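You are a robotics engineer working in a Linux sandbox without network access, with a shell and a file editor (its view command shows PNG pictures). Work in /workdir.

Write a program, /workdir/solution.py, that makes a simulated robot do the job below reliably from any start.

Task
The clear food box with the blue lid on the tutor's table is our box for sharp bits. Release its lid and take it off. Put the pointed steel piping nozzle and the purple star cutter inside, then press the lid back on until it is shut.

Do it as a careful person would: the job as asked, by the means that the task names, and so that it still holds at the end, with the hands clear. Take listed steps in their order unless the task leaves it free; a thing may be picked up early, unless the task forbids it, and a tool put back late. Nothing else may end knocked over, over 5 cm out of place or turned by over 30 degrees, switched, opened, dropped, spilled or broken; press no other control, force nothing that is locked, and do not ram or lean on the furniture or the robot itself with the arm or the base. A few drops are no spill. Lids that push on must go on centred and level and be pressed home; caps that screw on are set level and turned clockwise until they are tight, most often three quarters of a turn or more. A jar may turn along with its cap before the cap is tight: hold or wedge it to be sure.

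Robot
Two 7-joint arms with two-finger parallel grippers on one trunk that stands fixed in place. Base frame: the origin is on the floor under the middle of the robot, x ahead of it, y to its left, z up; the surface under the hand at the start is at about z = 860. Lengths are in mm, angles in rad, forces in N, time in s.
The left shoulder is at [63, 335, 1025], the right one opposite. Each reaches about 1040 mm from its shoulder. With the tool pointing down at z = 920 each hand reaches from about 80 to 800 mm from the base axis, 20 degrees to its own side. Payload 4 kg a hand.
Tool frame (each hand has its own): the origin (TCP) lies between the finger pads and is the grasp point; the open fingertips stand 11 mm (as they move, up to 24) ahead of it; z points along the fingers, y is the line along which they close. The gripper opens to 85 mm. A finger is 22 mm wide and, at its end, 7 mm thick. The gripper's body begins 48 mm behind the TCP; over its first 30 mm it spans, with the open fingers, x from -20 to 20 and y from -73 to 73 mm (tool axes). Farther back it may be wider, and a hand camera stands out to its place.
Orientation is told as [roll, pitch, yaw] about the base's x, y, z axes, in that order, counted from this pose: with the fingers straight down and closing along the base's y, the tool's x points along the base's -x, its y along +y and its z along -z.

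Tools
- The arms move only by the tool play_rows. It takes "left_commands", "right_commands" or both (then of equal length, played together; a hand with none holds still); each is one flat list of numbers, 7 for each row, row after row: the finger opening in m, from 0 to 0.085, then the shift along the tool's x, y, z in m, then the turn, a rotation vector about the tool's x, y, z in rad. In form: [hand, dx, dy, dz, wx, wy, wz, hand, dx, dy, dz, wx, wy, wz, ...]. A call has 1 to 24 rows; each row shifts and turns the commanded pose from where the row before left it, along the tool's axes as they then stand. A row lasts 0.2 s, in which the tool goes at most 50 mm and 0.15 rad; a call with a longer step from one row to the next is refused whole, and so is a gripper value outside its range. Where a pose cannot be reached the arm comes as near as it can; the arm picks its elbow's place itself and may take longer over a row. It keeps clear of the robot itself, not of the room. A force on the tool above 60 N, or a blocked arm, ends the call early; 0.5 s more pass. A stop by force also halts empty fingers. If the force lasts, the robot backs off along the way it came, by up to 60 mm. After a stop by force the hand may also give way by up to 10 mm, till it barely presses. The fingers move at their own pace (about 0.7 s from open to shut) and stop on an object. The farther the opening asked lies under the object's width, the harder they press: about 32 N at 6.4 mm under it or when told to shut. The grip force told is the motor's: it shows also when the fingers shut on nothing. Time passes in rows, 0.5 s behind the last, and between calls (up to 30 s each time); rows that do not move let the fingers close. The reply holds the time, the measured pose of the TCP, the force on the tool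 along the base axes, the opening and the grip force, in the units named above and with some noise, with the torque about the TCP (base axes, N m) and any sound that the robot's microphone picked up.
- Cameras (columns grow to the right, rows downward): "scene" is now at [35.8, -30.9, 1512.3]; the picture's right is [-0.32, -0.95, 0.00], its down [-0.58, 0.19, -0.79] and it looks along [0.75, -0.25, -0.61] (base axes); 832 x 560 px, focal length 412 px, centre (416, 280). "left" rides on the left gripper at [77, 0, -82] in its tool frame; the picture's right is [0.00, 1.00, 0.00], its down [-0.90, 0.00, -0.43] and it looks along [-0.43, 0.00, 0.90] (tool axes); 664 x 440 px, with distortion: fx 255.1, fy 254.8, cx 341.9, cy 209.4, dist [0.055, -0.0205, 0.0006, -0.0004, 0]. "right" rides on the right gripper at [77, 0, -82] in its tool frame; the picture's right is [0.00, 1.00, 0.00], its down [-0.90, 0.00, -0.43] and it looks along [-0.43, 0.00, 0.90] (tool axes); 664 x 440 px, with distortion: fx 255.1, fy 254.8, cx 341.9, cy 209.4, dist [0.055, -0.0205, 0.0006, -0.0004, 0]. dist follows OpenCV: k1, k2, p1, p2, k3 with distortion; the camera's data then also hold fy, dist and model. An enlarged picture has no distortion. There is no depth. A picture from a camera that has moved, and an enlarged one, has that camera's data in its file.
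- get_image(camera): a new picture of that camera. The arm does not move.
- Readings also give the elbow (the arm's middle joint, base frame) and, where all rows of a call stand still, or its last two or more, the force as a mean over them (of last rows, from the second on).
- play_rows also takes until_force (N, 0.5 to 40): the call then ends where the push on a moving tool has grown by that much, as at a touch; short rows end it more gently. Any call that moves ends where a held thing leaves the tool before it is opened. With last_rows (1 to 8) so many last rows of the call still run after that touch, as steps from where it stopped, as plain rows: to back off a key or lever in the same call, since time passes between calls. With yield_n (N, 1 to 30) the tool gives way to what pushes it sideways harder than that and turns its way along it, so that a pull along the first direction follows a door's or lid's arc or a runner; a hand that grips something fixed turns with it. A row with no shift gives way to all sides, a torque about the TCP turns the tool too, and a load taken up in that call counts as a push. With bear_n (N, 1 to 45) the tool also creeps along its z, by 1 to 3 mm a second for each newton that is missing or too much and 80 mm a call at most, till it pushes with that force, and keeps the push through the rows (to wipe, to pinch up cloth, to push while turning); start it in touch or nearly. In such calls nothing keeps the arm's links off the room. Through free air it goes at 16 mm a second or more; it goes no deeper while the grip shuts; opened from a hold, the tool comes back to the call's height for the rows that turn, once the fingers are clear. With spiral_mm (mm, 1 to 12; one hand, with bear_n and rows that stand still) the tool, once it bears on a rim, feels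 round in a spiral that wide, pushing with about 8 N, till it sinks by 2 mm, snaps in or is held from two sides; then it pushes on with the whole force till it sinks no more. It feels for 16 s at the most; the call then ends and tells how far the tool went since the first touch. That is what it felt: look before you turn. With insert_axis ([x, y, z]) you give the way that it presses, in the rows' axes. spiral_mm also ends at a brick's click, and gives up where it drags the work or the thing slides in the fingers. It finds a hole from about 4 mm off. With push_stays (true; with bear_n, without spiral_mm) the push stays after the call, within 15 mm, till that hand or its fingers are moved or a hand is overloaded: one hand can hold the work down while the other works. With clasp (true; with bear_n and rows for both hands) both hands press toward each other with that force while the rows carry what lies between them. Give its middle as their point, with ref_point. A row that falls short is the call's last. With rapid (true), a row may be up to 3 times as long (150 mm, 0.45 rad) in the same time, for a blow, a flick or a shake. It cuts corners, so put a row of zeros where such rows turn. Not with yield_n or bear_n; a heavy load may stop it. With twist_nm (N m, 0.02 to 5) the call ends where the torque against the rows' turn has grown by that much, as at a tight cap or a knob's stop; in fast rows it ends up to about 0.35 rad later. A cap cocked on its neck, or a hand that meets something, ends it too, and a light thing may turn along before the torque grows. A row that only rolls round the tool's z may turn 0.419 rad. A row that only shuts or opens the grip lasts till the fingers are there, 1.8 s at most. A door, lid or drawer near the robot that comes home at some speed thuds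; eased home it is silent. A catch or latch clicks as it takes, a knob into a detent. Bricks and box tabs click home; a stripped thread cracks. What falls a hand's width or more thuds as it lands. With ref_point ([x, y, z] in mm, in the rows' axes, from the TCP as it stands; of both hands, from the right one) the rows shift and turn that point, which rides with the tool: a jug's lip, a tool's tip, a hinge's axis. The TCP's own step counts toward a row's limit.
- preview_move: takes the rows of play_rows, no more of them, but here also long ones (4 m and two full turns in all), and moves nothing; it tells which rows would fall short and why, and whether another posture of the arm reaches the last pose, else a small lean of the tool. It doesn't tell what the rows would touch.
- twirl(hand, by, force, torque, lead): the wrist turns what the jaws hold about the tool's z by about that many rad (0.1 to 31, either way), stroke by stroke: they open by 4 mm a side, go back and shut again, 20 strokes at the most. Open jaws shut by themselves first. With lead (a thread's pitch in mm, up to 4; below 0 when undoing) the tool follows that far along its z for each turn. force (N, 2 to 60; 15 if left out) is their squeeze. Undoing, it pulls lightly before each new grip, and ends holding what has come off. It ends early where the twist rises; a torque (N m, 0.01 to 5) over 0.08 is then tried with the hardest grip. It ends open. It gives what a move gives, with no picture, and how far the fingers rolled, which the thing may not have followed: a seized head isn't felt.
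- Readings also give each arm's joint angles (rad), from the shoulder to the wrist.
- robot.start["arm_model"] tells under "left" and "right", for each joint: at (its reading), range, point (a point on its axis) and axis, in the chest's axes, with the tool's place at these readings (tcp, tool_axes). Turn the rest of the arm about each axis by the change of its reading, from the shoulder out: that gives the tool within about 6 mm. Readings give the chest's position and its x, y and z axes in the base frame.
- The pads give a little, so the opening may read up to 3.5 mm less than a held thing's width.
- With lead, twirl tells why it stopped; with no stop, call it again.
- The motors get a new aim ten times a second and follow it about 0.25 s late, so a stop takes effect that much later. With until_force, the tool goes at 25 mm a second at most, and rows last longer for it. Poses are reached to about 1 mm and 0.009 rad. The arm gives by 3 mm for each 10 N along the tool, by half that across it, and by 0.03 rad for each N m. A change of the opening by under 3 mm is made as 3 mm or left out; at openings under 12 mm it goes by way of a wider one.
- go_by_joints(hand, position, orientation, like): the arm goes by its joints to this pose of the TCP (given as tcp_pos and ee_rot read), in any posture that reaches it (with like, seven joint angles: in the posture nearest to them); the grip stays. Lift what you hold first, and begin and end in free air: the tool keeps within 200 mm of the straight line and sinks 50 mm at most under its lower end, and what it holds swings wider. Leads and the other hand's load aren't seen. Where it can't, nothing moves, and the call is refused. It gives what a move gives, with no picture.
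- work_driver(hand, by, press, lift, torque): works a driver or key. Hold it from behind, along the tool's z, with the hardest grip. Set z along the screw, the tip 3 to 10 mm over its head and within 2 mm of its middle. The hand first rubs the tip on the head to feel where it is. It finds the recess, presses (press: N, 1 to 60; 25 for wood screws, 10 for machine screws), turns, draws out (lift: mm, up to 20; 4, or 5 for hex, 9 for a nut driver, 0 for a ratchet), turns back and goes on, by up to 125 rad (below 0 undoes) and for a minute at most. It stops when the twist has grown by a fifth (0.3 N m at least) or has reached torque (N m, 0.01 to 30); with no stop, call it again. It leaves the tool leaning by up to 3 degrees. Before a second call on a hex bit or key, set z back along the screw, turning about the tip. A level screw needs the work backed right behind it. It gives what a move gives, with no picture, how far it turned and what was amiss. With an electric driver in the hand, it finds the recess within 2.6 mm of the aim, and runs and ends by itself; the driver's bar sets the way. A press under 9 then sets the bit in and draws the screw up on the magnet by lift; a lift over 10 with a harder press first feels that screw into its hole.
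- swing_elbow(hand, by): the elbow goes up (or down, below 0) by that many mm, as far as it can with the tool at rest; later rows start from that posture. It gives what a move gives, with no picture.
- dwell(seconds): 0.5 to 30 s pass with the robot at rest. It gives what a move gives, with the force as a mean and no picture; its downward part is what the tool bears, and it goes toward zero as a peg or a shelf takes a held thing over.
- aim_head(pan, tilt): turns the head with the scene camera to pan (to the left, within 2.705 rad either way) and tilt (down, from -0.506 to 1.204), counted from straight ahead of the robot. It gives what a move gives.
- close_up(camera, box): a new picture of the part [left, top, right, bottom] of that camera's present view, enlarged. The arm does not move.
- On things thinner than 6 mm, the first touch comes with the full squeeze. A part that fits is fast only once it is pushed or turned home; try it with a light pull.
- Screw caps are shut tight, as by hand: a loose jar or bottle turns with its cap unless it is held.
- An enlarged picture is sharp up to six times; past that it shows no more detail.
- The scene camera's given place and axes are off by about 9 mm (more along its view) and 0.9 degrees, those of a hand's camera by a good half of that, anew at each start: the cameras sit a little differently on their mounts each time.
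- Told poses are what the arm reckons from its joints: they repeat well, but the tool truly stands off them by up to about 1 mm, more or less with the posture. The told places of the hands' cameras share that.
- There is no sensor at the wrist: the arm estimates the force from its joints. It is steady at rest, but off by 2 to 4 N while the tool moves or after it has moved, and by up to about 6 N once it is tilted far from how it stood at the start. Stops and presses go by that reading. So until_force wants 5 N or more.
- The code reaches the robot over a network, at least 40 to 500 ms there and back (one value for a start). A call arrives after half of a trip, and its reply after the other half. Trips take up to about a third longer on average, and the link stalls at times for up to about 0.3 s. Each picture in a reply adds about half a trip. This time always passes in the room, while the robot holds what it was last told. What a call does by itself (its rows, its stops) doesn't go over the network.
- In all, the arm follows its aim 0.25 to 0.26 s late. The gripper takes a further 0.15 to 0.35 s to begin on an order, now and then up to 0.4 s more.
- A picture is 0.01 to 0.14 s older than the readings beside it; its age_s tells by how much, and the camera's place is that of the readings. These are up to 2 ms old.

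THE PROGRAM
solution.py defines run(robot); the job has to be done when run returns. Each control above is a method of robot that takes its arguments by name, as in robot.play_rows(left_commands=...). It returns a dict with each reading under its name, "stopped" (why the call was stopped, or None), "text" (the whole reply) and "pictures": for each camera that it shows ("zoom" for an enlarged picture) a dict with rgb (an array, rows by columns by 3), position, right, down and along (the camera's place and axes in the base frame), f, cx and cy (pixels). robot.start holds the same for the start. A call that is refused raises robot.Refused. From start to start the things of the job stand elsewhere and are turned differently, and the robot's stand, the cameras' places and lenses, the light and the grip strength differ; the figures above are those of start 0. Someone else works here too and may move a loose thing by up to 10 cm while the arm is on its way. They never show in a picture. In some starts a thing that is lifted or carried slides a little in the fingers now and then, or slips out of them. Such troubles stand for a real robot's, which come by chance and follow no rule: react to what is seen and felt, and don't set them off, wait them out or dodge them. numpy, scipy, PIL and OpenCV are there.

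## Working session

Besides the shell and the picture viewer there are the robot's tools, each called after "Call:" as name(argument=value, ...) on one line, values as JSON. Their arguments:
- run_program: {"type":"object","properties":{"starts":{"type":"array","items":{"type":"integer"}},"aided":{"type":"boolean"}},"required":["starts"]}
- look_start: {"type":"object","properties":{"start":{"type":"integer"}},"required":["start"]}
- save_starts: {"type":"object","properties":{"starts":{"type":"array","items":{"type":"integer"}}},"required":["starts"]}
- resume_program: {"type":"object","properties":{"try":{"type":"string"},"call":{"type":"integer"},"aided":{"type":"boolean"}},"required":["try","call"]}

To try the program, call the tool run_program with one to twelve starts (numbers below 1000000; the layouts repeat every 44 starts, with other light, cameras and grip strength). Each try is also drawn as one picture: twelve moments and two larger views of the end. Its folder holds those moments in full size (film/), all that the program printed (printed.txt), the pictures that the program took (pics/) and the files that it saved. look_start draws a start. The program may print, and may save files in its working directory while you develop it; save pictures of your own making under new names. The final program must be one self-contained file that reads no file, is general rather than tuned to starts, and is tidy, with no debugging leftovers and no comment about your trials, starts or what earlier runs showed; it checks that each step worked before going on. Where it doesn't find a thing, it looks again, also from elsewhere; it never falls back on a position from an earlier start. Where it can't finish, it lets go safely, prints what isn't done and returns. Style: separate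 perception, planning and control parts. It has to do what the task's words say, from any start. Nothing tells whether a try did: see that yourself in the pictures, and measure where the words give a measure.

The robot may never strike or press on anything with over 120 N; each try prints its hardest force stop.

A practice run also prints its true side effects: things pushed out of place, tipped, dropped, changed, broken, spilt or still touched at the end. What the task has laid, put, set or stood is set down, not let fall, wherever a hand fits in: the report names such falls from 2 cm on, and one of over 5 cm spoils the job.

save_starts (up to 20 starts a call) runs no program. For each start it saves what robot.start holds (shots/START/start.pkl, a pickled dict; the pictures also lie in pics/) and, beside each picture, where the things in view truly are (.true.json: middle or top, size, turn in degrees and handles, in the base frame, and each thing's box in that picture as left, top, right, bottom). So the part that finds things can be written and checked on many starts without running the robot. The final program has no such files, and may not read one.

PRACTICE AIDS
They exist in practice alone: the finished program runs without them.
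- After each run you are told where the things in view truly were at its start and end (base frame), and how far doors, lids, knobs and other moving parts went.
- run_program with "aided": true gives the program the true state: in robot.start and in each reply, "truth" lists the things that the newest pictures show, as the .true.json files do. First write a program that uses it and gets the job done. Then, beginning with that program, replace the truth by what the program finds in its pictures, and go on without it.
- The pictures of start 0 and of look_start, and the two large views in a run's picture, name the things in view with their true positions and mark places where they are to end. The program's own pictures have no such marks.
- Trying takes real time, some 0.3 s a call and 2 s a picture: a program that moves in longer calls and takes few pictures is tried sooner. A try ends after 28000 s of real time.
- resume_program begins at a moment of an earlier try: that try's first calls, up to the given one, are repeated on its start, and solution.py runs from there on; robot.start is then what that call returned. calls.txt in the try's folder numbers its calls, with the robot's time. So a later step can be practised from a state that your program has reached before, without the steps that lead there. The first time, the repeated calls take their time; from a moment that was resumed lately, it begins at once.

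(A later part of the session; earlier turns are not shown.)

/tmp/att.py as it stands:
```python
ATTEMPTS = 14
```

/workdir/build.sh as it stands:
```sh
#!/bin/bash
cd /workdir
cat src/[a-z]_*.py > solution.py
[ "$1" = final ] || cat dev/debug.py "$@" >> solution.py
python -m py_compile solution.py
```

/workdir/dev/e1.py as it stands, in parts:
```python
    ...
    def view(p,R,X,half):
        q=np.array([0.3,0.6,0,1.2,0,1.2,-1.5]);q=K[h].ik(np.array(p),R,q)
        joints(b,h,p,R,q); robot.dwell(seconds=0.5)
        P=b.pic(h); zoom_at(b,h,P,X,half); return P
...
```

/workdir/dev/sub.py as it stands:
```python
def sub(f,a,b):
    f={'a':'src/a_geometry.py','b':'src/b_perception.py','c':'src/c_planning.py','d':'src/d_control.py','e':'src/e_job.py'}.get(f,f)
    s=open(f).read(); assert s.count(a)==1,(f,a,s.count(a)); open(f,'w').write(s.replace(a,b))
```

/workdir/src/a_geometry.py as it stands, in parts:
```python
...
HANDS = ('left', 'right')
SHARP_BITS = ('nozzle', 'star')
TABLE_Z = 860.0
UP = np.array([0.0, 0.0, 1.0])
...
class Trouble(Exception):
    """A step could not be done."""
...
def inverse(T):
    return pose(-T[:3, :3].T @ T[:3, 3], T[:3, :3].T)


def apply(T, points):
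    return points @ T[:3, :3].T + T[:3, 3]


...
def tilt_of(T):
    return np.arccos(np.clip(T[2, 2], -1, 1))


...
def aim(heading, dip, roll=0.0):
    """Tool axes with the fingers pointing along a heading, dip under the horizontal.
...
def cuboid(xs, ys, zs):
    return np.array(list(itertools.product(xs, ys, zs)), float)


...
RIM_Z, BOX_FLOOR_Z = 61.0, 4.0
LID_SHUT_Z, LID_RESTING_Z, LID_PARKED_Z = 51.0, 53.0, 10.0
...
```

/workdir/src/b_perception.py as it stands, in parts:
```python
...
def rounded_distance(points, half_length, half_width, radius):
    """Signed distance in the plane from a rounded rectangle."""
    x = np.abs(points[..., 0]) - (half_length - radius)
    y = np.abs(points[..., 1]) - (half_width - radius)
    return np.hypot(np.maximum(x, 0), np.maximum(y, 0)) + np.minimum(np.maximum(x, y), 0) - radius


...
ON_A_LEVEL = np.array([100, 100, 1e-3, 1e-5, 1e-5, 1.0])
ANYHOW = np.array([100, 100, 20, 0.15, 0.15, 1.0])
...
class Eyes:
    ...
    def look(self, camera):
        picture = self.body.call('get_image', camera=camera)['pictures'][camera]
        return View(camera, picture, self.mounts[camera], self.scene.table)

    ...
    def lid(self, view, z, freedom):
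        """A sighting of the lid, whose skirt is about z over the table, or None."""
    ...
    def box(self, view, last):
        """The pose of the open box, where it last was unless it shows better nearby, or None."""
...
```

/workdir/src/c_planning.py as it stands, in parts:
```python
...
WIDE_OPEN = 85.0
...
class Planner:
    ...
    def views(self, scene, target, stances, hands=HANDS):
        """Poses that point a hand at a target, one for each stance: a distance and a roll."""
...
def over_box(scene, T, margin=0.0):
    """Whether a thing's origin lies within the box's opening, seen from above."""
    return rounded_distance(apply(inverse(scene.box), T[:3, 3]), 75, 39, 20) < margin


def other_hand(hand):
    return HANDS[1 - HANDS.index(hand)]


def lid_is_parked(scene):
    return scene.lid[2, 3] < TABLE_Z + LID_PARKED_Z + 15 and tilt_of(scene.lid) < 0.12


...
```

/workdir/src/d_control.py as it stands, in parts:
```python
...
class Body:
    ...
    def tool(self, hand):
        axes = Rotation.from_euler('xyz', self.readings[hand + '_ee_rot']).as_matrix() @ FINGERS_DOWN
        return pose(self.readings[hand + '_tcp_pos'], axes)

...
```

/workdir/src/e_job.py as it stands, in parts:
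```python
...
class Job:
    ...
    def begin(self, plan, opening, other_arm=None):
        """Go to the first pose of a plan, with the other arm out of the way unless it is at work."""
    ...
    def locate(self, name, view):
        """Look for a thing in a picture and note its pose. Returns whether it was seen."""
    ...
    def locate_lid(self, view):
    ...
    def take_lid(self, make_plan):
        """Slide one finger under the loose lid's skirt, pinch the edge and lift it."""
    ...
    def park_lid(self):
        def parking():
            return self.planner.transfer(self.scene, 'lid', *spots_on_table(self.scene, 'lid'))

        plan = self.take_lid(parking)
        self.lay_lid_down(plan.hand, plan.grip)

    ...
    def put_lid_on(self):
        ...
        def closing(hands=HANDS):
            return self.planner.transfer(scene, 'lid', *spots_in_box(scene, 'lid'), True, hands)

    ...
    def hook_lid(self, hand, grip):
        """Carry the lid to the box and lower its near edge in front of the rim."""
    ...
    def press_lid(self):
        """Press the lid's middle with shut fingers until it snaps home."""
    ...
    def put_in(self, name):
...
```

```bash
cd /workdir; cat > /tmp/ed.py <<'EOF'
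from sub import sub
sub('c','''    def views(self, scene, target, stances, hands=HANDS):
        """Poses that point a hand at a target, one for each stance: a distance and a roll."""
''','''    def views(self, scene, target, stances, hands=HANDS, outlook=OUTLOOKS[0]):
        """Poses that point a hand at a target, one for each stance: a distance and a roll."""
        wanted = aim(*outlook)[:3, 2]
''')
sub('c','''            costs.append(3 * (dip - 1.15) ** 2 + 0.1 * abs(heading))
''','''            costs.append(3 * np.sum((tool[:3, 2] - wanted) ** 2))
''')
sub('c','''LID_JAWS = 29.0
''','''LID_JAWS = 29.0
OUTLOOKS = [(0.0, 1.15), (0.0, 0.6), (1.1, 0.8), (-1.1, 0.8)]  # heading and dip; glare differs between them
''')
sub('c','''    return scene.lid[2, 3] < TABLE_Z + LID_PARKED_Z + 15 and tilt_of(scene.lid) < 0.12
''','''    return scene.lid[2, 3] < TABLE_Z + LID_PARKED_Z + 20 and tilt_of(scene.lid) < 0.14


def lid_covers(scene, name):
    """Whether the lid has come to lie on the table where a sharp bit was last seen."""
    if name not in SHARP_BITS or getattr(scene, name) is None or over_box(scene, scene.lid):
        return False
    return rounded_distance(apply(inverse(scene.lid), getattr(scene, name)[:3, 3]), 85, 49, 29) < 10
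''')
sub('c','''            things = {other: entry for other, entry in things.items()
                      if other not in SHARP_BITS or not over_box(scene, entry[0])}
''','''            things = {other: entry for other, entry in things.items()
                      if not (lid_covers(scene, other) or other in SHARP_BITS and over_box(scene, entry[0]))}
''')
sub('e','''        elif lid_is_parked(scene) and loose:
            self.put_in(loose[0])
        elif lid_is_parked(scene):
            self.put_lid_on()
        elif over_box(scene, scene.lid) and not loose:
            self.press_lid()
        else:
            self.park_lid()
''','''        elif over_box(scene, scene.lid) and not loose:
            self.press_lid()
        elif not lid_is_parked(scene) or any(lid_covers(scene, name) for name in loose):
            self.park_lid()
        elif loose:
            self.put_in(loose[0])
        else:
            self.put_lid_on()
''')
sub('e','''        for name in missing:
            self.search(name)

    def search(self, name):
        """Look for a thing with the hands' cameras: where it was last seen, then all over the table."""
        last = getattr(self.scene, name)
        targets = [] if last is None else [last[:3, 3]]
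        targets += list(apply(self.scene.table, cuboid([200, 40, -120], [0, 280, -280], [0])))
        for target in targets:
            plan = self.planner.views(self.scene, target, [(190, 0)])
            if plan and self.locate(name, self.eyes.look(self.begin(plan, WIDE_OPEN).hand)):
                return
        raise Trouble(f'the {name} is not to be found')
''','''        for name in missing:
            if not lid_covers(scene, name):
                self.search(name)

    def search(self, name):
        """Look for a thing with the hands' cameras: where it was last seen, then all over the table."""
        last = getattr(self.scene, name)
        places = apply(self.scene.table, cuboid([200, 40, -120], [0, 280, -280], [0]))
        looks = [(last[:3, 3], outlook) for outlook in OUTLOOKS[:2] if last is not None]
        looks += [(place, outlook) for outlook in OUTLOOKS[:2] for place in places]
        if not any(self.look_for(name, place, 190, HANDS, outlook) for place, outlook in looks):
            raise Trouble(f'the {name} is not to be found')

    def look_for(self, name, place, distance, hands, outlook):
        """Point a hand's camera at a place. Returns whether it sees the thing."""
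        plan = self.planner.views(self.scene, place, [(distance, 0)], hands, outlook)
        return plan is not None and self.locate(name, self.eyes.look(self.begin(plan, WIDE_OPEN).hand))
''')
sub('e','''        hands = [plan.hand for plan in [closing()] if plan]
        over_the_box = self.planner.views(scene, scene.box[:3, 3] + RIM_Z * UP, [(100, 0)], hands)
        hand = self.begin(over_the_box, WIDE_OPEN).hand
        if not self.locate('box', self.eyes.look(hand)):
            raise Trouble('the open box is not seen')
        self.hook_lid(hand, self.take_lid(lambda: closing([hand])).grip)
''','''        plan = closing()
        if plan is None:
            self.park_lid()
            return
        rim = scene.box[:3, 3] + RIM_Z * UP
        if not any(self.look_for('box', rim, 100, [hand], outlook)
                   for hand in (plan.hand, other_hand(plan.hand)) for outlook in OUTLOOKS):
            raise Trouble('the open box is not seen')
        plan = self.take_lid(lambda: closing([plan.hand]) or closing())
        self.hook_lid(plan.hand, plan.grip)
''')
sub('e','ANYHOW if self.to_measure else ON_A_LEVEL)','ON_A_LEVEL if trusted else ANYHOW)')
sub('e','''    def locate_lid(self, view):
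        if self.lid_shut:
''','''    def locate_lid(self, view):
        if self.lid_shut:
            trusted = view.camera in HANDS and not self.to_measure
''')
sub('e','lambda: WIDE_OPEN, (10, 4))','lambda: WIDE_OPEN, (10, 6))')
EOF
./py /tmp/ed.py; ./build.sh /tmp/att.py; grep -n "def measure_hand_camera" -A18 src/e_job.py
```

```text
150:    def measure_hand_camera(self, hand):
151-        stances = [(150, -1.1), (150, 1.1), (75, 1.1), (75, -1.1)]
152-        plan = self.planner.views(self.scene, self.scene.lid[:3, 3] + 10 * UP, stances, [hand])
153-        sightings = []
154-        for tool in self.begin(plan, WIDE_OPEN).poses[:len(stances)]:
155-            self.body.move(hand, tool)
156-            sightings.append(self.eyes.lid(self.eyes.look(hand), LID_SHUT_Z, ANYHOW))
157-        if None in sightings:
158-            raise Trouble(f'the {hand} hand does not see the lid')
159-        guess = levelled(sightings[-1].pose, LID_SHUT_Z)
160-        mount, lid, misfit = solve_mount(sightings, guess, [30, 30, 0.2], [6, 6, 8] + [0.01] * 3)
161-        if misfit > 3:
162-            raise Trouble(f'the views of the {hand} hand do not agree')
163-        self.eyes.mounts[hand] = mount
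164-        self.scene.lid, self.scene.box = lid, levelled(lid, 0)
165-
166-    def survey(self, names=('lid', 'box', *SHARP_BITS)):
167-        """Look from the head for everything that matters; what is not seen, the hands look for."""
168-        scene, view = self.scene, self.eyes.look('scene')
```

```bash
cd /workdir; ls; wc -l src/*.py solution.py; cat build.sh; ls runs | tail -20
```

```text
__pycache__
build.sh
dev
pics
py
runs
shots
solution.py
src
start0
   181 src/a_geometry.py
   494 src/b_perception.py
   574 src/c_planning.py
   106 src/d_control.py
   529 src/e_job.py
  1971 solution.py
  3855 total
#!/bin/bash
cd /workdir
cat src/[a-z]_*.py > solution.py
[ "$1" = final ] || cat dev/debug.py "$@" >> solution.py
python -m py_compile solution.py
032_start19
033_start15
034_start14
034_start15
034_start16
034_start19
034_start20
034_start21
035_start22
035_start23
035_start24
035_start25
035_start26
035_start27
035_start28
035_start29
035_start30
035_start31
035_start32
036_start30
```

```bash
cd /workdir; cat src/a_geometry.py; cat src/e_job.py | head -420
```

```text
"""Open the clear food box, put the piping nozzle and the star cutter in, and shut it again.

Lengths are in mm, angles in rad, and poses are 4 x 4 matrices in the base frame. The parts are:
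geometry, perception, planning, control, and the job that ties them together.
"""
import itertools
import re
from dataclasses import dataclass, replace
from functools import partial

import cv2
import numpy as np
from scipy.optimize import least_squares
from scipy.spatial.transform import Rotation

# =====================================================================================
# Geometry
# =====================================================================================

HANDS = ('left', 'right')
SHARP_BITS = ('nozzle', 'star')
TABLE_Z = 860.0
UP = np.array([0.0, 0.0, 1.0])
FINGERS_DOWN = np.diag([-1.0, 1.0, -1.0])


class Trouble(Exception):
    """A step could not be done."""


def pose(position=(0, 0, 0), axes=None):
    T = np.eye(4)
    T[:3, 3] = position
    if axes is not None:
        T[:3, :3] = axes
    return T


def turn(x=0.0, y=0.0, z=0.0):
    """The pose that only turns, by this rotation vector."""
    return pose(axes=Rotation.from_rotvec([x, y, z]).as_matrix())


def shift(x=0.0, y=0.0, z=0.0):
    return pose((x, y, z))


def nudge(step):
    """The pose of a shift and a rotation vector, given as six numbers."""
    return shift(*step[:3]) @ turn(*step[3:])


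def step_of(T):
    return np.r_[T[:3, 3], Rotation.from_matrix(T[:3, :3]).as_rotvec()]


def inverse(T):
    return pose(-T[:3, :3].T @ T[:3, 3], T[:3, :3].T)


def apply(T, points):
    return points @ T[:3, :3].T + T[:3, 3]


def upright(x, y, z, yaw=0.0):
    return shift(x, y, z) @ turn(z=yaw)


def yaw_of(T):
    return np.arctan2(T[1, 0], T[0, 0])


def tilt_of(T):
    return np.arccos(np.clip(T[2, 2], -1, 1))


def apart(A, B):
    """Distance and angle between two poses."""
    step = step_of(inverse(A) @ B)
    return np.linalg.norm(step[:3]), np.linalg.norm(step[3:])


def levelled(T, z):
    """The level pose at the same place, z over the table."""
    return upright(*T[:2, 3], TABLE_Z + z, yaw_of(T))


def turned_like(T, other, symmetry):
    """Of the poses in which a symmetric thing looks the same, the one nearest to another pose."""
    pitch = 2 * np.pi / symmetry
    return T @ turn(z=np.round(yaw_of(inverse(T) @ other) / pitch) * pitch)


def aim(heading, dip, roll=0.0):
    """Tool axes with the fingers pointing along a heading, dip under the horizontal.

    At roll 0 the fingers close horizontally and the camera rides on top.
    """
    along = np.array([np.cos(heading) * np.cos(dip), np.sin(heading) * np.cos(dip), -np.sin(dip)])
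    closing = np.array([np.sin(heading), -np.cos(heading), 0.0])
    return pose(axes=np.column_stack([np.cross(closing, along), closing, along])) @ turn(z=roll)


def rounded_outline(half_length, half_width, radius, z, segments=6):
    """The corners of a rounded rectangle whose length lies along x."""
    points = []
    for quarter, (sx, sy) in enumerate([(1, 1), (-1, 1), (-1, -1), (1, -1)]):
        for angle in (quarter + np.linspace(0, 1, segments + 1)) * np.pi / 2:
            points.append([sx * (half_length - radius) + radius * np.cos(angle),
                           sy * (half_width - radius) + radius * np.sin(angle), z])
    return np.array(points)


def cuboid(xs, ys, zs):
    return np.array(list(itertools.product(xs, ys, zs)), float)


def filled(xs, ys, zs, spacing):
    return cuboid(*(np.linspace(low, high, int(np.ceil((high - low) / spacing)) + 1)
                    for low, high in (xs, ys, zs)))


def stations(starts, ends, count):
    """Evenly spread poses from each start to each end, both included."""
    share = np.linspace(0, 1, count + 1)[:, None]
    turns = Rotation.from_matrix(starts[:, :3, :3].swapaxes(1, 2) @ ends[:, :3, :3]).as_rotvec()
    turned = Rotation.from_rotvec((turns[:, None] * share).reshape(-1, 3)).as_matrix()
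    poses = np.repeat(starts[:, None], count + 1, 1)
    poses[..., :3, :3] = poses[..., :3, :3] @ turned.reshape(len(starts), -1, 3, 3)
    poses[..., :3, 3] += (ends - starts)[:, None, :3, 3] * share
    return poses


def raised(poses, by):
    poses = np.array(poses)
    poses[..., 2, 3] += by
    return poses


def star_petals():
    spokes = np.arange(-3, 4)
    radius = (STAR_RADIUS - 0.9) * (1 - np.abs(spokes) / 6)
    angle = spokes * np.pi / 15
    flat = np.vstack([[0, 0], np.column_stack([radius * np.cos(angle), radius * np.sin(angle)])])
    petal = np.array([[x, y, z] for x, y in flat for z in (0, STAR_HEIGHT)])
    return [apply(turn(z=k * STAR_PITCH), petal) for k in range(5)]


# The things. Each has its origin under its middle; the lid's lies at its skirt's lower edge.
# A shape is a list of convex parts, each given by its corners.
TABLE_HALF = np.array([300.0, 500.0])
RIM_Z, BOX_FLOOR_Z = 61.0, 4.0
LID_SHUT_Z, LID_RESTING_Z, LID_PARKED_Z = 51.0, 53.0, 10.0
LID_HALF_WIDTH, LID_DISH_Z = 49.0, 13.0
STAR_RADIUS, STAR_HEIGHT, STAR_PITCH = 27.2, 20.0, 2 * np.pi / 5
ICING_Z, LYING_ICING_X, LYING_ICING_Z = 24.5, 15.0, 9.0
FLANGE, FLANGE_WIDTH, FLANGE_Z = (81.0, 45.0, 25.6), 6.5, 59.5

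LID_SHAPE = [np.vstack([rounded_outline(84.8, 48.75, 29.4, z) for z in (0, 15.4)])]
LID_FLAPS = [cuboid([side * 83.3, side * 86.3], [-25, 25], [-LID_PARKED_Z, 10]) for side in (1, -1)]
STAR_SHAPE = star_petals()
ON_TWO_TIPS = pose((0, -STAR_HEIGHT / 2, 22), [[0, 1, 0], [0, 0, 1], [1, 0, 0]])
TIPPED_STAR_SHAPE = [apply(ON_TWO_TIPS, petal) for petal in STAR_SHAPE]
CAKE_SHAPE = [np.vstack([rounded_outline(r, r, r, z) for z in (0, top)])
              for r, top in [(122, 18), (100, 185), (68, 262)]]


@dataclass
class Scene:
    """What is known of the table: the poses of the things, None while one is not found.

    tipped names the nozzle if it lies on its side, and the star if it stands on two of its tips.
    """
    table: np.ndarray = None
    box: np.ndarray = None
    lid: np.ndarray = None
    nozzle: np.ndarray = None
    star: np.ndarray = None
    cookie: np.ndarray = None
    cake: np.ndarray = None
    tipped: frozenset = frozenset()


# =====================================================================================
# The job
# =====================================================================================

ATTEMPTS = 30


class Job:
    """Looks at the table, does the step that is due, and repeats that until the box is shut."""

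    def __init__(self, robot):
        self.body = Body(robot)
        self.scene = Scene(table=upright(570, 0, TABLE_Z))
        self.eyes = Eyes(self.body, self.scene)
        self.planner = Planner(robot.start, self.body.posture)
        self.to_measure = [*HANDS, 'scene']
        self.lid_shut = True
        self.boxed = set()
        self.icing_rays = []

    def undone(self):
        steps = [f'the {name} is not in the box' for name in SHARP_BITS if name not in self.boxed]
        return steps + ['the lid is not shut'] * (not self.lid_shut)

    def work(self):
        for _ in range(ATTEMPTS):
            try:
                self.stow()
                if self.to_measure:
                    self.measure_cameras()
                self.survey()
                if not self.undone():
                    return
                self.next_step()
            except Trouble as trouble:
                print(f'Trouble: {trouble}.')
                self.let_go()

    def next_step(self):
        scene = self.scene
        loose = [name for name in SHARP_BITS if name not in self.boxed]
        if self.lid_shut:
            self.open_box()
        elif over_box(scene, scene.lid) and not loose:
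            self.press_lid()
        elif not lid_is_parked(scene) or any(lid_covers(scene, name) for name in loose):
            self.park_lid()
        elif loose:
            self.put_in(loose[0])
        else:
            self.put_lid_on()

    # ---------------------------------------------------------------------------------
    # Getting about

    def travel(self, hand, goal, other_arm=None):
        """Bring the empty hand to a posture."""
        stops = self.planner.way(hand, goal, self.body.openings[hand], self.scene, other_arm)
        if stops is None:
            raise Trouble(f'there is no free way for the {hand} arm')
        for stop in stops:
            now = self.body.posture(hand)
            for posture in np.linspace(now, stop, int(np.abs(stop - now)[:6].max() / 1.2) + 2)[1:]:
                self.body.swing(hand, self.planner.arms[hand].forward(posture[None])[0][0], posture)

    def stow(self, hands=HANDS, other_arm=None):
        for hand in hands:
            if np.abs(self.body.posture(hand) - STOWED).max() > 0.15:
                self.travel(hand, STOWED, other_arm)

    def begin(self, plan, opening, other_arm=None):
        """Go to the first pose of a plan, with the other arm out of the way unless it is at work."""
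        if plan is None:
            raise Trouble('no hand has a free route')
        if other_arm is None:
            self.stow([other_hand(plan.hand)])
        self.body.jaws(plan.hand, opening)
        self.travel(plan.hand, plan.postures[0], other_arm)
        return plan

    def approach(self, name, make_plan, opening, leeways=(10,), other_arm=None):
        """Go to a thing and look at it. Returns the plan, set right by what the hand's camera sees.

        Each look, the second from close by, has to agree with the one before within its leeway:
        the thing may be on the move.
        """
        for _ in range(4):
            planned, tipped = getattr(self.scene, name), self.scene.tipped
            plan = self.begin(make_plan(), opening(), other_arm)
            poses, self.icing_rays = plan.poses.copy(), []
            for look, leeway in enumerate(leeways):
                expected = getattr(self.scene, name)
                if look:
                    self.body.move(plan.hand, poses[look], STEADY)
                if not self.locate(name, self.eyes.look(plan.hand)):
                    raise Trouble(f'the {plan.hand} hand does not see the {name}')
                distance, angle = apart(expected, getattr(self.scene, name))
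                if distance > leeway or angle > 0.2 or tipped != self.scene.tipped:
                    self.body.move(plan.hand, plan.poses[0])
                    break
                poses[:4] = getattr(self.scene, name) @ inverse(planned) @ plan.poses[:4]
            else:
                return replace(plan, poses=poses)
        raise Trouble(f'the {name} does not stay in its place')

    def let_go(self):
        """Set down whatever is held, and draw the hands back from the table."""
        for hand in sorted(HANDS, key=self.body.gap):
            try:
                if self.body.holds(hand):
                    self.body.feel(hand, raised(self.body.tool(hand), -150), SLOW)
                    self.body.jaws(hand, min(self.body.gap(hand) + 8, WIDE_OPEN))
                tool = self.body.tool(hand)
                if tool[2, 3] < TABLE_Z + 110:
                    self.body.move(hand, tool @ shift(z=-65), SLOW)
                    self.body.move(hand, raised(self.body.tool(hand), 30), STEADY)
            except Trouble as trouble:
                print(f'Trouble while letting go: {trouble}.')

    # ---------------------------------------------------------------------------------
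    # Looking

    def find_table(self):
        for pan in (0, 0.2, -0.2):
            self.body.call('aim_head', pan=pan, tilt=0.88)
            view = self.eyes.look('scene')
            table = find_table(view, self.scene.table)
            if table is not None:
                self.scene.table = table
                return
        raise Trouble('the table is not seen')

    def measure_cameras(self):
        """Find out how each camera sits on its mount, with the shut lid as the mark."""
        self.find_table()
        self.survey(('lid',))
        while self.to_measure[0] != 'scene':
            self.measure_hand_camera(self.to_measure[0])
            self.to_measure.pop(0)
        self.stow()
        sighting = self.eyes.lid(self.eyes.look('scene'), LID_SHUT_Z, ANYHOW)
        if sighting is not None:
            self.eyes.mounts['scene'] = solve_mount([sighting], self.scene.lid, [0.3, 0.3, 0.003],
                                                    [7, 7, 11] + [0.01] * 3, 15.0)[0]
        self.to_measure.pop(0)
        self.find_table()

    def measure_hand_camera(self, hand):
        stances = [(150, -1.1), (150, 1.1), (75, 1.1), (75, -1.1)]
        plan = self.planner.views(self.scene, self.scene.lid[:3, 3] + 10 * UP, stances, [hand])
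        sightings = []
        for tool in self.begin(plan, WIDE_OPEN).poses[:len(stances)]:
            self.body.move(hand, tool)
            sightings.append(self.eyes.lid(self.eyes.look(hand), LID_SHUT_Z, ANYHOW))
        if None in sightings:
            raise Trouble(f'the {hand} hand does not see the lid')
        guess = levelled(sightings[-1].pose, LID_SHUT_Z)
        mount, lid, misfit = solve_mount(sightings, guess, [30, 30, 0.2], [6, 6, 8] + [0.01] * 3)
        if misfit > 3:
            raise Trouble(f'the views of the {hand} hand do not agree')
        self.eyes.mounts[hand] = mount
        self.scene.lid, self.scene.box = lid, levelled(lid, 0)

    def survey(self, names=('lid', 'box', *SHARP_BITS)):
        """Look from the head for everything that matters; what is not seen, the hands look for."""
        scene, view = self.scene, self.eyes.look('scene')
        for name, found in [('cake', find_cake(view, scene.table)), ('cookie', find_cookie(view, scene.table))]:
            if found is not None:
                setattr(scene, name, found)
        missing = []
        for name in names:
            covered = name == 'box' and (self.lid_shut or not lid_is_parked(scene))
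            if not (covered or name in self.boxed or self.locate(name, view)):
                missing.append(name)
        for name in missing:
            if not lid_covers(scene, name):
                self.search(name)

    def search(self, name):
        """Look for a thing with the hands' cameras: where it was last seen, then all over the table."""
        last = getattr(self.scene, name)
        places = apply(self.scene.table, cuboid([200, 40, -120], [0, 280, -280], [0]))
        looks = [(last[:3, 3], outlook) for outlook in OUTLOOKS[:2] if last is not None]
        looks += [(place, outlook) for outlook in OUTLOOKS[:2] for place in places]
        if not any(self.look_for(name, place, 190, HANDS, outlook) for place, outlook in looks):
            raise Trouble(f'the {name} is not to be found')

    def look_for(self, name, place, distance, hands, outlook):
        """Point a hand's camera at a place. Returns whether it sees the thing."""
        plan = self.planner.views(self.scene, place, [(distance, 0)], hands, outlook)
        return plan is not None and self.locate(name, self.eyes.look(self.begin(plan, WIDE_OPEN).hand))

    def locate(self, name, view):
        """Look for a thing in a picture and note its pose. Returns whether it was seen."""
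        found = getattr(self, 'locate_' + name)(view)
        if found is None:
            return False
        last = getattr(self.scene, name)
        if last is not None and name != 'nozzle':
            flat_star = name == 'star' and name not in self.scene.tipped
            found = turned_like(found, last, 5 if flat_star else 2)
        setattr(self.scene, name, found)
        if name == 'lid' and self.lid_shut:
            self.scene.box = levelled(found, 0)
        return True

    def locate_lid(self, view):
        if self.lid_shut:
            trusted = view.camera in HANDS and not self.to_measure
            sighting = self.eyes.lid(view, LID_SHUT_Z, ON_A_LEVEL if trusted else ANYHOW)
            return sighting and on_level(sighting, LID_SHUT_Z)
        sighting = self.eyes.lid(view, np.clip(self.scene.lid[2, 3] - TABLE_Z, 20, 50), ANYHOW)
        if sighting and lid_is_parked(replace(self.scene, lid=sighting.pose)):
            return on_level(sighting, LID_PARKED_Z)
        return sighting and sighting.pose

    def locate_box(self, view):
        """The head sees the clear box less well than the hands; it only tells if the box was moved."""
        found = self.eyes.box(view, self.scene.box)
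        if found is not None and view.camera == 'scene':
            distance, angle = apart(found, self.scene.box)
            return self.scene.box if distance < 8 and angle < 0.1 else found
        return found

    def locate_star(self, view):
        seen = self.eyes.star(view, BOX_FLOOR_Z * ('star' in self.boxed))
        if seen is None:
            return None
        self.note_tipped('star', seen[1])
        return seen[0]

    def note_tipped(self, name, tipped):
        self.scene.tipped = self.scene.tipped | {name} if tipped else self.scene.tipped - {name}

    def locate_nozzle(self, view):
        """Two looks from one hand tell the icing's height, and so whether the nozzle stands or lies."""
        seen = self.eyes.icing(view)
        if seen is None:
            return None
        near, ray = seen
        floor = TABLE_Z + BOX_FLOOR_Z * ('nozzle' in self.boxed)
        self.icing_rays = [*self.icing_rays, ray][-2:] if view.camera in HANDS else []
        if len(self.icing_rays) == 2:
            icing, miss = meeting_point(self.icing_rays)
            if miss < 2.5 and 0 < icing[2] - floor < ICING_Z + 10:
                self.note_tipped('nozzle', icing[2] - floor < (ICING_Z + LYING_ICING_Z) / 2)
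        if 'nozzle' in self.scene.tipped:
            return lying_nozzle(near, at_height(ray, floor + LYING_ICING_Z))
        return upright(*at_height(ray, floor + ICING_Z)[:2], floor)

    def lid_in_hand(self, hand, grip):
        """The tool's pose in the frame of the lid that it holds."""
        guess = self.body.tool(hand) @ inverse(grip)
        sighting = fit_lid(self.eyes.look(hand), guess, ANYHOW)
        if sighting.support < 0.3:
            raise Trouble('the lid is not seen in the hand')
        return inverse(sighting.pose) @ self.body.tool(hand)

    # ---------------------------------------------------------------------------------
    # The lid

    def open_box(self):
        """One hand holds the box down while the other lifts the lid's edge until it lets go."""
        body, planner, scene = self.body, self.planner, self.scene
        if planner.opening(scene) is None:
            self.make_room()
            return
        hold = self.approach('lid', lambda: (planner.opening(scene) or [None])[0], lambda: WIDE_OPEN, (10, 6))
        holder, lifter = hold.hand, other_hand(hold.hand)
        body.move(holder, hold.poses[1], STEADY, exactly=True)
        body.move(holder, hold.poses[2], SLOW)
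        body.grip(holder, 77, 5)
        width, holding_arm = body.gap(holder), planner.arm_balls(holder, body.posture(holder))

        pinch = self.approach('lid', lambda: planner.pinch(scene, lifter, holding_arm), lambda: 40,
                              other_arm=holding_arm)
        body.move(lifter, pinch.poses[1], STEADY, exactly=True)
        body.move(lifter, pinch.poses[2], SLOW)
        lid = self.pop_lid(lifter, pinch.grip)
        if abs(body.gap(holder) - width) > 3:
            raise Trouble('the box has slipped from the hand that holds it')

        # The lid would jam on a box that cannot give way while it is unhooked.
        body.jaws(holder, WIDE_OPEN)
        lifted = self.unhook_lid(lifter, lid, pinch.grip)
        body.grip(holder, 77, 5)
        if body.feel(lifter, lifted, SLOW, 10.0):
            raise Trouble('the lid has not come off')
        self.lid_shut = False

        body.jaws(holder, WIDE_OPEN)
        body.move(holder, hold.poses[1], SLOW)
        body.move(holder, hold.poses[0], STEADY)
        self.stow([holder], planner.arm_balls(lifter, body.posture(lifter)))
        self.lay_lid_down(lifter, pinch.grip)

    def pop_lid(self, hand, grip):
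        """Pinch the lid's edge and pull it up little by little until it pops. Returns where it rests."""
        body = self.body
        body.sounds.clear()
        body.grip(hand, 21, 4)
        shut = body.tool(hand) @ inverse(grip)
        for _ in range(6 if self.lid_shut else 3):
            if 'pop' not in body.sounds:
                body.move(hand, raised(body.tool(hand), 2.5), CREEPING)
        self.lid_shut &= 'pop' not in body.sounds
        if self.lid_shut:
            raise Trouble('the lid has not let go')
        return raised(shut, LID_RESTING_Z - LID_SHUT_Z)

    def unhook_lid(self, hand, lid, grip):
        """Tip the pinched lid and draw it back from the rim. Returns the pose to lift it to."""
        tipped, drawn_back, lifted = unhooking(lid) @ grip
        self.body.move(hand, tipped, SLOW)
        self.body.move(hand, drawn_back, SLOW)
        return lifted

    def make_room(self):
        """Set aside a sharp bit that is in the way of the hands that open the box."""
        for names in (['nozzle'], ['star'], SHARP_BITS):
            plans = self.planner.opening(replace(self.scene, **dict.fromkeys(names)))
            if plans:
                hands = np.vstack([swept(plan.poses[None], hand_balls(WIDE_OPEN))[0][0] for plan in plans])
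                self.set_aside(min(names, key=lambda name: apart(getattr(self.scene, name), self.scene.box)[0]),
                               keep_free=hands)
                return
        raise Trouble('the hands cannot get at the box')

    def take_lid(self, make_plan):
        """Slide one finger under the loose lid's skirt, pinch the edge and lift it."""
        body, parked = self.body, lid_is_parked(self.scene)
        plan = self.approach('lid', make_plan, lambda: LID_JAWS, (10,) if parked else (15, 10))
        hand, under = plan.hand, under_skirt(self.scene.lid, plan.poses[2])
        beside = plan.poses[1] @ inverse(plan.poses[2]) @ under
        body.move(hand, raised(beside, 2), STEADY, exactly=True)
        body.move(hand, raised(beside, -2), CREEPING)
        body.move(hand, under, CREEPING)
        body.grip(hand, 21, 4)
        lifted = raised(body.tool(hand), 12)
        if not lid_is_parked(self.scene):
            lifted = self.unhook_lid(hand, body.tool(hand) @ inverse(plan.grip), plan.grip)
        body.move(hand, lifted, SLOW)
        return plan

    def park_lid(self):
        def parking():
            return self.planner.transfer(self.scene, 'lid', *spots_on_table(self.scene, 'lid'))

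        plan = self.take_lid(parking)
        self.lay_lid_down(plan.hand, plan.grip)

    def replan_lid(self, hand, grip, spots, to_box=False):
        """The route for the lid as it now sits in the fingers."""
        held = self.lid_in_hand(hand, grip)
        self.scene.lid = self.body.tool(hand) @ inverse(held)
        plan = self.planner.transfer(self.scene, 'lid', *spots(self.scene, 'lid'), to_box, [hand], held)
        if plan is None:
            raise Trouble('there is no free route for the lid')
        return plan

    def lay_lid_down(self, hand, grip):
        body, plan = self.body, self.replan_lid(hand, grip, spots_on_table)
        self.carry(plan)
        if not body.feel(hand, raised(plan.poses[5], 12), SLOW, 8.0):
            body.feel(hand, raised(plan.poses[5], -1))
        body.jaws(hand, LID_JAWS, step_of(lid_jaws_shift(body.tool(hand))))
        self.leave_lid(hand, plan.spot)

    def leave_lid(self, hand, spot):
        """Draw the lower finger out from under the lid's skirt."""
        self.scene.lid = spot
        self.body.move(hand, spot @ shift(y=-20, z=1) @ inverse(spot) @ self.body.tool(hand), 2 * CREEPING)
        self.body.move(hand, self.body.tool(hand) @ shift(z=-75), STEADY)

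    def put_lid_on(self):
        scene = self.scene

        def closing(hands=HANDS):
            return self.planner.transfer(scene, 'lid', *spots_in_box(scene, 'lid'), True, hands)

        plan = closing()
        if plan is None:
            self.park_lid()
            return
        rim = scene.box[:3, 3] + RIM_Z * UP
        if not any(self.look_for('box', rim, 100, [hand], outlook)
                   for hand in (plan.hand, other_hand(plan.hand)) for outlook in OUTLOOKS):
            raise Trouble('the open box is not seen')
        plan = self.take_lid(lambda: closing([plan.hand]) or closing())
        self.hook_lid(plan.hand, plan.grip)

    def hook_lid(self, hand, grip):
        """Carry the lid to the box and lower its near edge in front of the rim."""
        body, plan = self.body, self.replan_lid(hand, grip, spots_in_box, True)
        self.carry(plan)
        held = self.lid_in_hand(hand, plan.grip)
        for aside in (0, 2.5, -2.5):
            seat = plan.spot @ shift(x=aside)
            over, hooked = hooking(seat)[:2] @ held
            body.move(hand, raised(over, -10), SLOW, exactly=True)
            if not body.feel(hand, hooked) or apart(body.tool(hand), hooked)[0] < 3:
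                self.seat_lid(hand, seat, held)
                return
            body.move(hand, raised(body.tool(hand), 10), SLOW)
        self.lay_lid_down(hand, held)
        raise Trouble('the lid does not go over the rim')

    def seat_lid(self, hand, seat, held):
        """Push the hooked lid snug and lower its far edge; once more if that lands on the rim."""
        body = self.body
        for again in (False, True, True):
            if again:
                body.move(hand, hooking(seat)[1] @ held, 2 * CREEPING)
                held = self.lid_in_hand(hand, held)
            snug, half_down, level, seated = hooking(seat)[2:] @ held
            body.move(hand, snug, CREEPING)
            body.move(hand, half_down, 2 * CREEPING)
            body.move(hand, level, 2 * CREEPING)
```

```bash
cd /workdir; sed -n 420,530p src/e_job.py; cat src/d_control.py
```

```text
            body.move(hand, level, 2 * CREEPING)
            body.feel(hand, seated)
            lid = body.tool(hand) @ inverse(self.lid_in_hand(hand, held))
            seat = levelled(lid, LID_RESTING_Z)
            if lid_is_seated(lid):
                break
        self.scene.box = levelled(seat, 0)
        body.jaws(hand, LID_JAWS)
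        self.leave_lid(hand, seat)

    def press_lid(self):
        """Press the lid's middle with shut fingers until it snaps home."""
        body, scene = self.body, self.scene
        plan = self.approach('lid', lambda: self.planner.press(scene), lambda: WIDE_OPEN)
        hand = plan.hand
        if not lid_is_seated(scene.lid):
            self.park_lid()
            return
        body.jaws(hand, 0)
        body.move(hand, plan.poses[1], STEADY)
        if not body.feel(hand, plan.poses[2]):
            raise Trouble('the lid is not felt')
        body.press(hand, 34.0)
        self.lid_shut = 'snap' in body.sounds
        body.move(hand, raised(body.tool(hand), 20), SLOW)
        body.move(hand, plan.poses[0], STEADY)
        if not self.lid_shut:
            self.open_box()

    # ---------------------------------------------------------------------------------
    # The sharp bits

    def take(self, name, make_plan):
        body = self.body
        plan = self.approach(name, make_plan, lambda: grips_for(name, self.scene).opening, (10, 4))
        body.move(plan.hand, plan.poses[1], SLOW)
        body.feel(plan.hand, plan.poses[2], SLOW, 8.0)
        body.grip(plan.hand, grips_for(name, self.scene).width, 6)
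        return plan

    def carry(self, plan):
        for tool in plan.poses[3:5]:
            self.body.move(plan.hand, tool, STEADY)
            if not self.body.holds(plan.hand):
                raise Trouble(f'the {plan.hand} hand lost what it held')

    def set_down(self, name, plan, floor):
        """Lower a thing until it touches, let go of it and draw back upwards."""
        body, hand = self.body, plan.hand
        down = raised(plan.poses[5], TABLE_Z + floor - plan.spot[2, 3])
        body.move(hand, plan.poses[4], SLOW, exactly=True)
        if not body.feel(hand, raised(down, 12), SLOW):
            body.feel(hand, raised(down, -1.5))
        if body.tool(hand)[2, 3] - down[2, 3] > 25:
            body.move(hand, plan.poses[4], SLOW)
            return False
        body.jaws(hand, body.gap(hand) + 6)
        body.move(hand, plan.poses[6], SLOW)
        setattr(self.scene, name, levelled(plan.spot, floor))
        return True

    def set_aside(self, name, **wishes):
        def aside():
            return self.planner.transfer(self.scene, name, *spots_on_table(self.scene, name, **wishes))

        plan = self.take(name, aside)
        self.carry(plan)
        if not self.set_down(name, plan, 0):
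            raise Trouble(f'something is in the way under the {name}')

    def put_in(self, name):
        scene, planner = self.scene, self.planner
        if over_box(scene, getattr(scene, name), 12):
            self.search(name)
            if over_box(scene, getattr(scene, name)):
                self.boxed.add(name)
                return
        if planner.into_box(scene, name) is None:
            self.set_aside(name, near=scene.box)
            return
        plan = self.take(name, lambda: planner.into_box(scene, name))
        for _ in range(3):
            planned = scene.box
            self.carry(plan)
            if not self.locate('box', self.eyes.look(plan.hand)):
                self.locate('box', self.eyes.look('scene'))
            moved = scene.box @ inverse(planned)
            close = apart(planned, scene.box)[0] < 10
            if close and self.set_down(name, replace(plan, poses=moved @ plan.poses, spot=moved @ plan.spot),
                                       BOX_FLOOR_Z):
                break
            setattr(scene, name, self.body.tool(plan.hand) @ inverse(plan.grip))
            plan = planner.into_box(scene, name, [plan.hand], plan.grip)
            if plan is None:
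                raise Trouble(f'there is no free route for the {name}')
        else:
            raise Trouble(f'the {name} does not go into the box')
        self.boxed.add(name)
        self.icing_rays = []
        view = self.eyes.look(plan.hand)
        self.locate('box', view)
        if not (self.locate(name, view) and over_box(scene, getattr(scene, name), 5)):
            self.boxed.remove(name)


def run(robot):
    job = Job(robot)
    job.work()
    undone = job.undone()
    print('Not done: ' + ', '.join(undone) + '.' if undone else 'Done: both sharp bits are in the shut box.')


# =====================================================================================
# Control
# =====================================================================================

BRISK, STEADY, SLOW, CREEPING = 30.0, 15.0, 5.0, 1.5  # mm in a row
ROWS_IN_A_CALL = 24


class Body:
    """Moves the robot, and keeps its latest readings and what it has heard."""

    def __init__(self, robot):
        self.robot, self.readings = robot, dict(robot.start)
        self.openings = dict.fromkeys(HANDS, WIDE_OPEN)
        self.sounds = []

    def call(self, control, **arguments):
        try:
            reply = getattr(self.robot, control)(**arguments)
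        except self.robot.Refused as refusal:
            raise Trouble(f'{control} was refused ({refusal})') from refusal
        self.readings.update(reply)
        self.sounds += re.findall(r'heard: (\w+)', reply['text'])
        return reply

    def tool(self, hand):
        axes = Rotation.from_euler('xyz', self.readings[hand + '_ee_rot']).as_matrix() @ FINGERS_DOWN
        return pose(self.readings[hand + '_tcp_pos'], axes)

    def posture(self, hand):
        return np.array(self.readings[hand + '_joint angles'], float)

    def gap(self, hand):
        return self.readings[hand + '_finger_gap']

    def holds(self, hand):
        return self.openings[hand] == 0 and self.gap(hand) > 5

    def play(self, hand, steps, **options):
        """Play steps of the tool. Returns why they were stopped, if they were."""
        for first in range(0, len(steps), ROWS_IN_A_CALL):
            rows = [[self.openings[hand] / 1000, *(step[:3] / 1000), *step[3:]]
                    for step in steps[first:first + ROWS_IN_A_CALL]]
            reply = self.call('play_rows', **{hand + '_commands': np.ravel(rows).tolist()}, **options)
            if reply['stopped'] and 'left the tool' in reply['stopped']:
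                self.openings[hand] = max(self.gap(hand), 15)
                raise Trouble(f'the {hand} hand lost what it held')
            if reply['stopped']:
                return reply['stopped']
        return None

    def steps_to(self, hand, goal, pace):
        start = self.tool(hand)
        distance, angle = apart(start, goal)
        count = int(max(distance / pace, angle / min(0.12, pace / 100))) + 1
        poses = stations(start[None], goal[None], count)[0]
        return [step_of(inverse(here) @ there) for here, there in zip(poses, poses[1:])]

    def move(self, hand, goal, pace=BRISK, exactly=False):
        """Go straight to a pose through free air."""
        for again in (False, True):
            stopped = self.play(hand, self.steps_to(hand, goal, pace))
            if stopped:
                raise Trouble(f'the {hand} hand was stopped ({stopped})')
            distance, angle = apart(self.tool(hand), goal)
            if distance < 10 and angle < 0.06 and (again or not exactly):
                return
        raise Trouble(f'the {hand} hand fell short of its pose')

    def feel(self, hand, goal, pace=CREEPING, force=5.0):
        """Go straight to a pose until something is touched. Returns whether something was.

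        The force is only an estimate, so a touch counts once a second push gets no farther.
        """
        last = None
        while self.play(hand, self.steps_to(hand, goal, pace), until_force=force):
            if last is not None and apart(last, self.tool(hand))[0] < 2:
                return True
            last = self.tool(hand)
        return False

    def jaws(self, hand, opening, step=np.zeros(6)):
        """Set the fingers' opening, and meanwhile make one small step."""
        if opening != self.openings[hand] or step.any():
            self.openings[hand] = opening
            self.play(hand, [step, np.zeros(6)] if step.any() else [step])

    def grip(self, hand, width, leeway):
        """Shut the fingers on something of a known width."""
        self.jaws(hand, 0)
        if abs(self.gap(hand) - width) > leeway:
            raise Trouble(f'the {hand} fingers shut to {self.gap(hand):.0f} mm instead of {width:.0f}')

    def swing(self, hand, tool, posture):
        """Go by the joints to a pose, in a given posture."""
        angles = Rotation.from_matrix(tool[:3, :3] @ FINGERS_DOWN).as_euler('xyz')
        reply = self.call('go_by_joints', hand=hand, position=tool[:3, 3].tolist(),
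                          orientation=angles.tolist(), like=posture.tolist())
        if reply['stopped']:
            raise Trouble(f'the {hand} arm was stopped ({reply["stopped"]})')

    def press(self, hand, force):
        """Push straight down until the push has grown to a force."""
        self.play(hand, self.steps_to(hand, raised(self.tool(hand), -47), 2.0), until_force=force)
```

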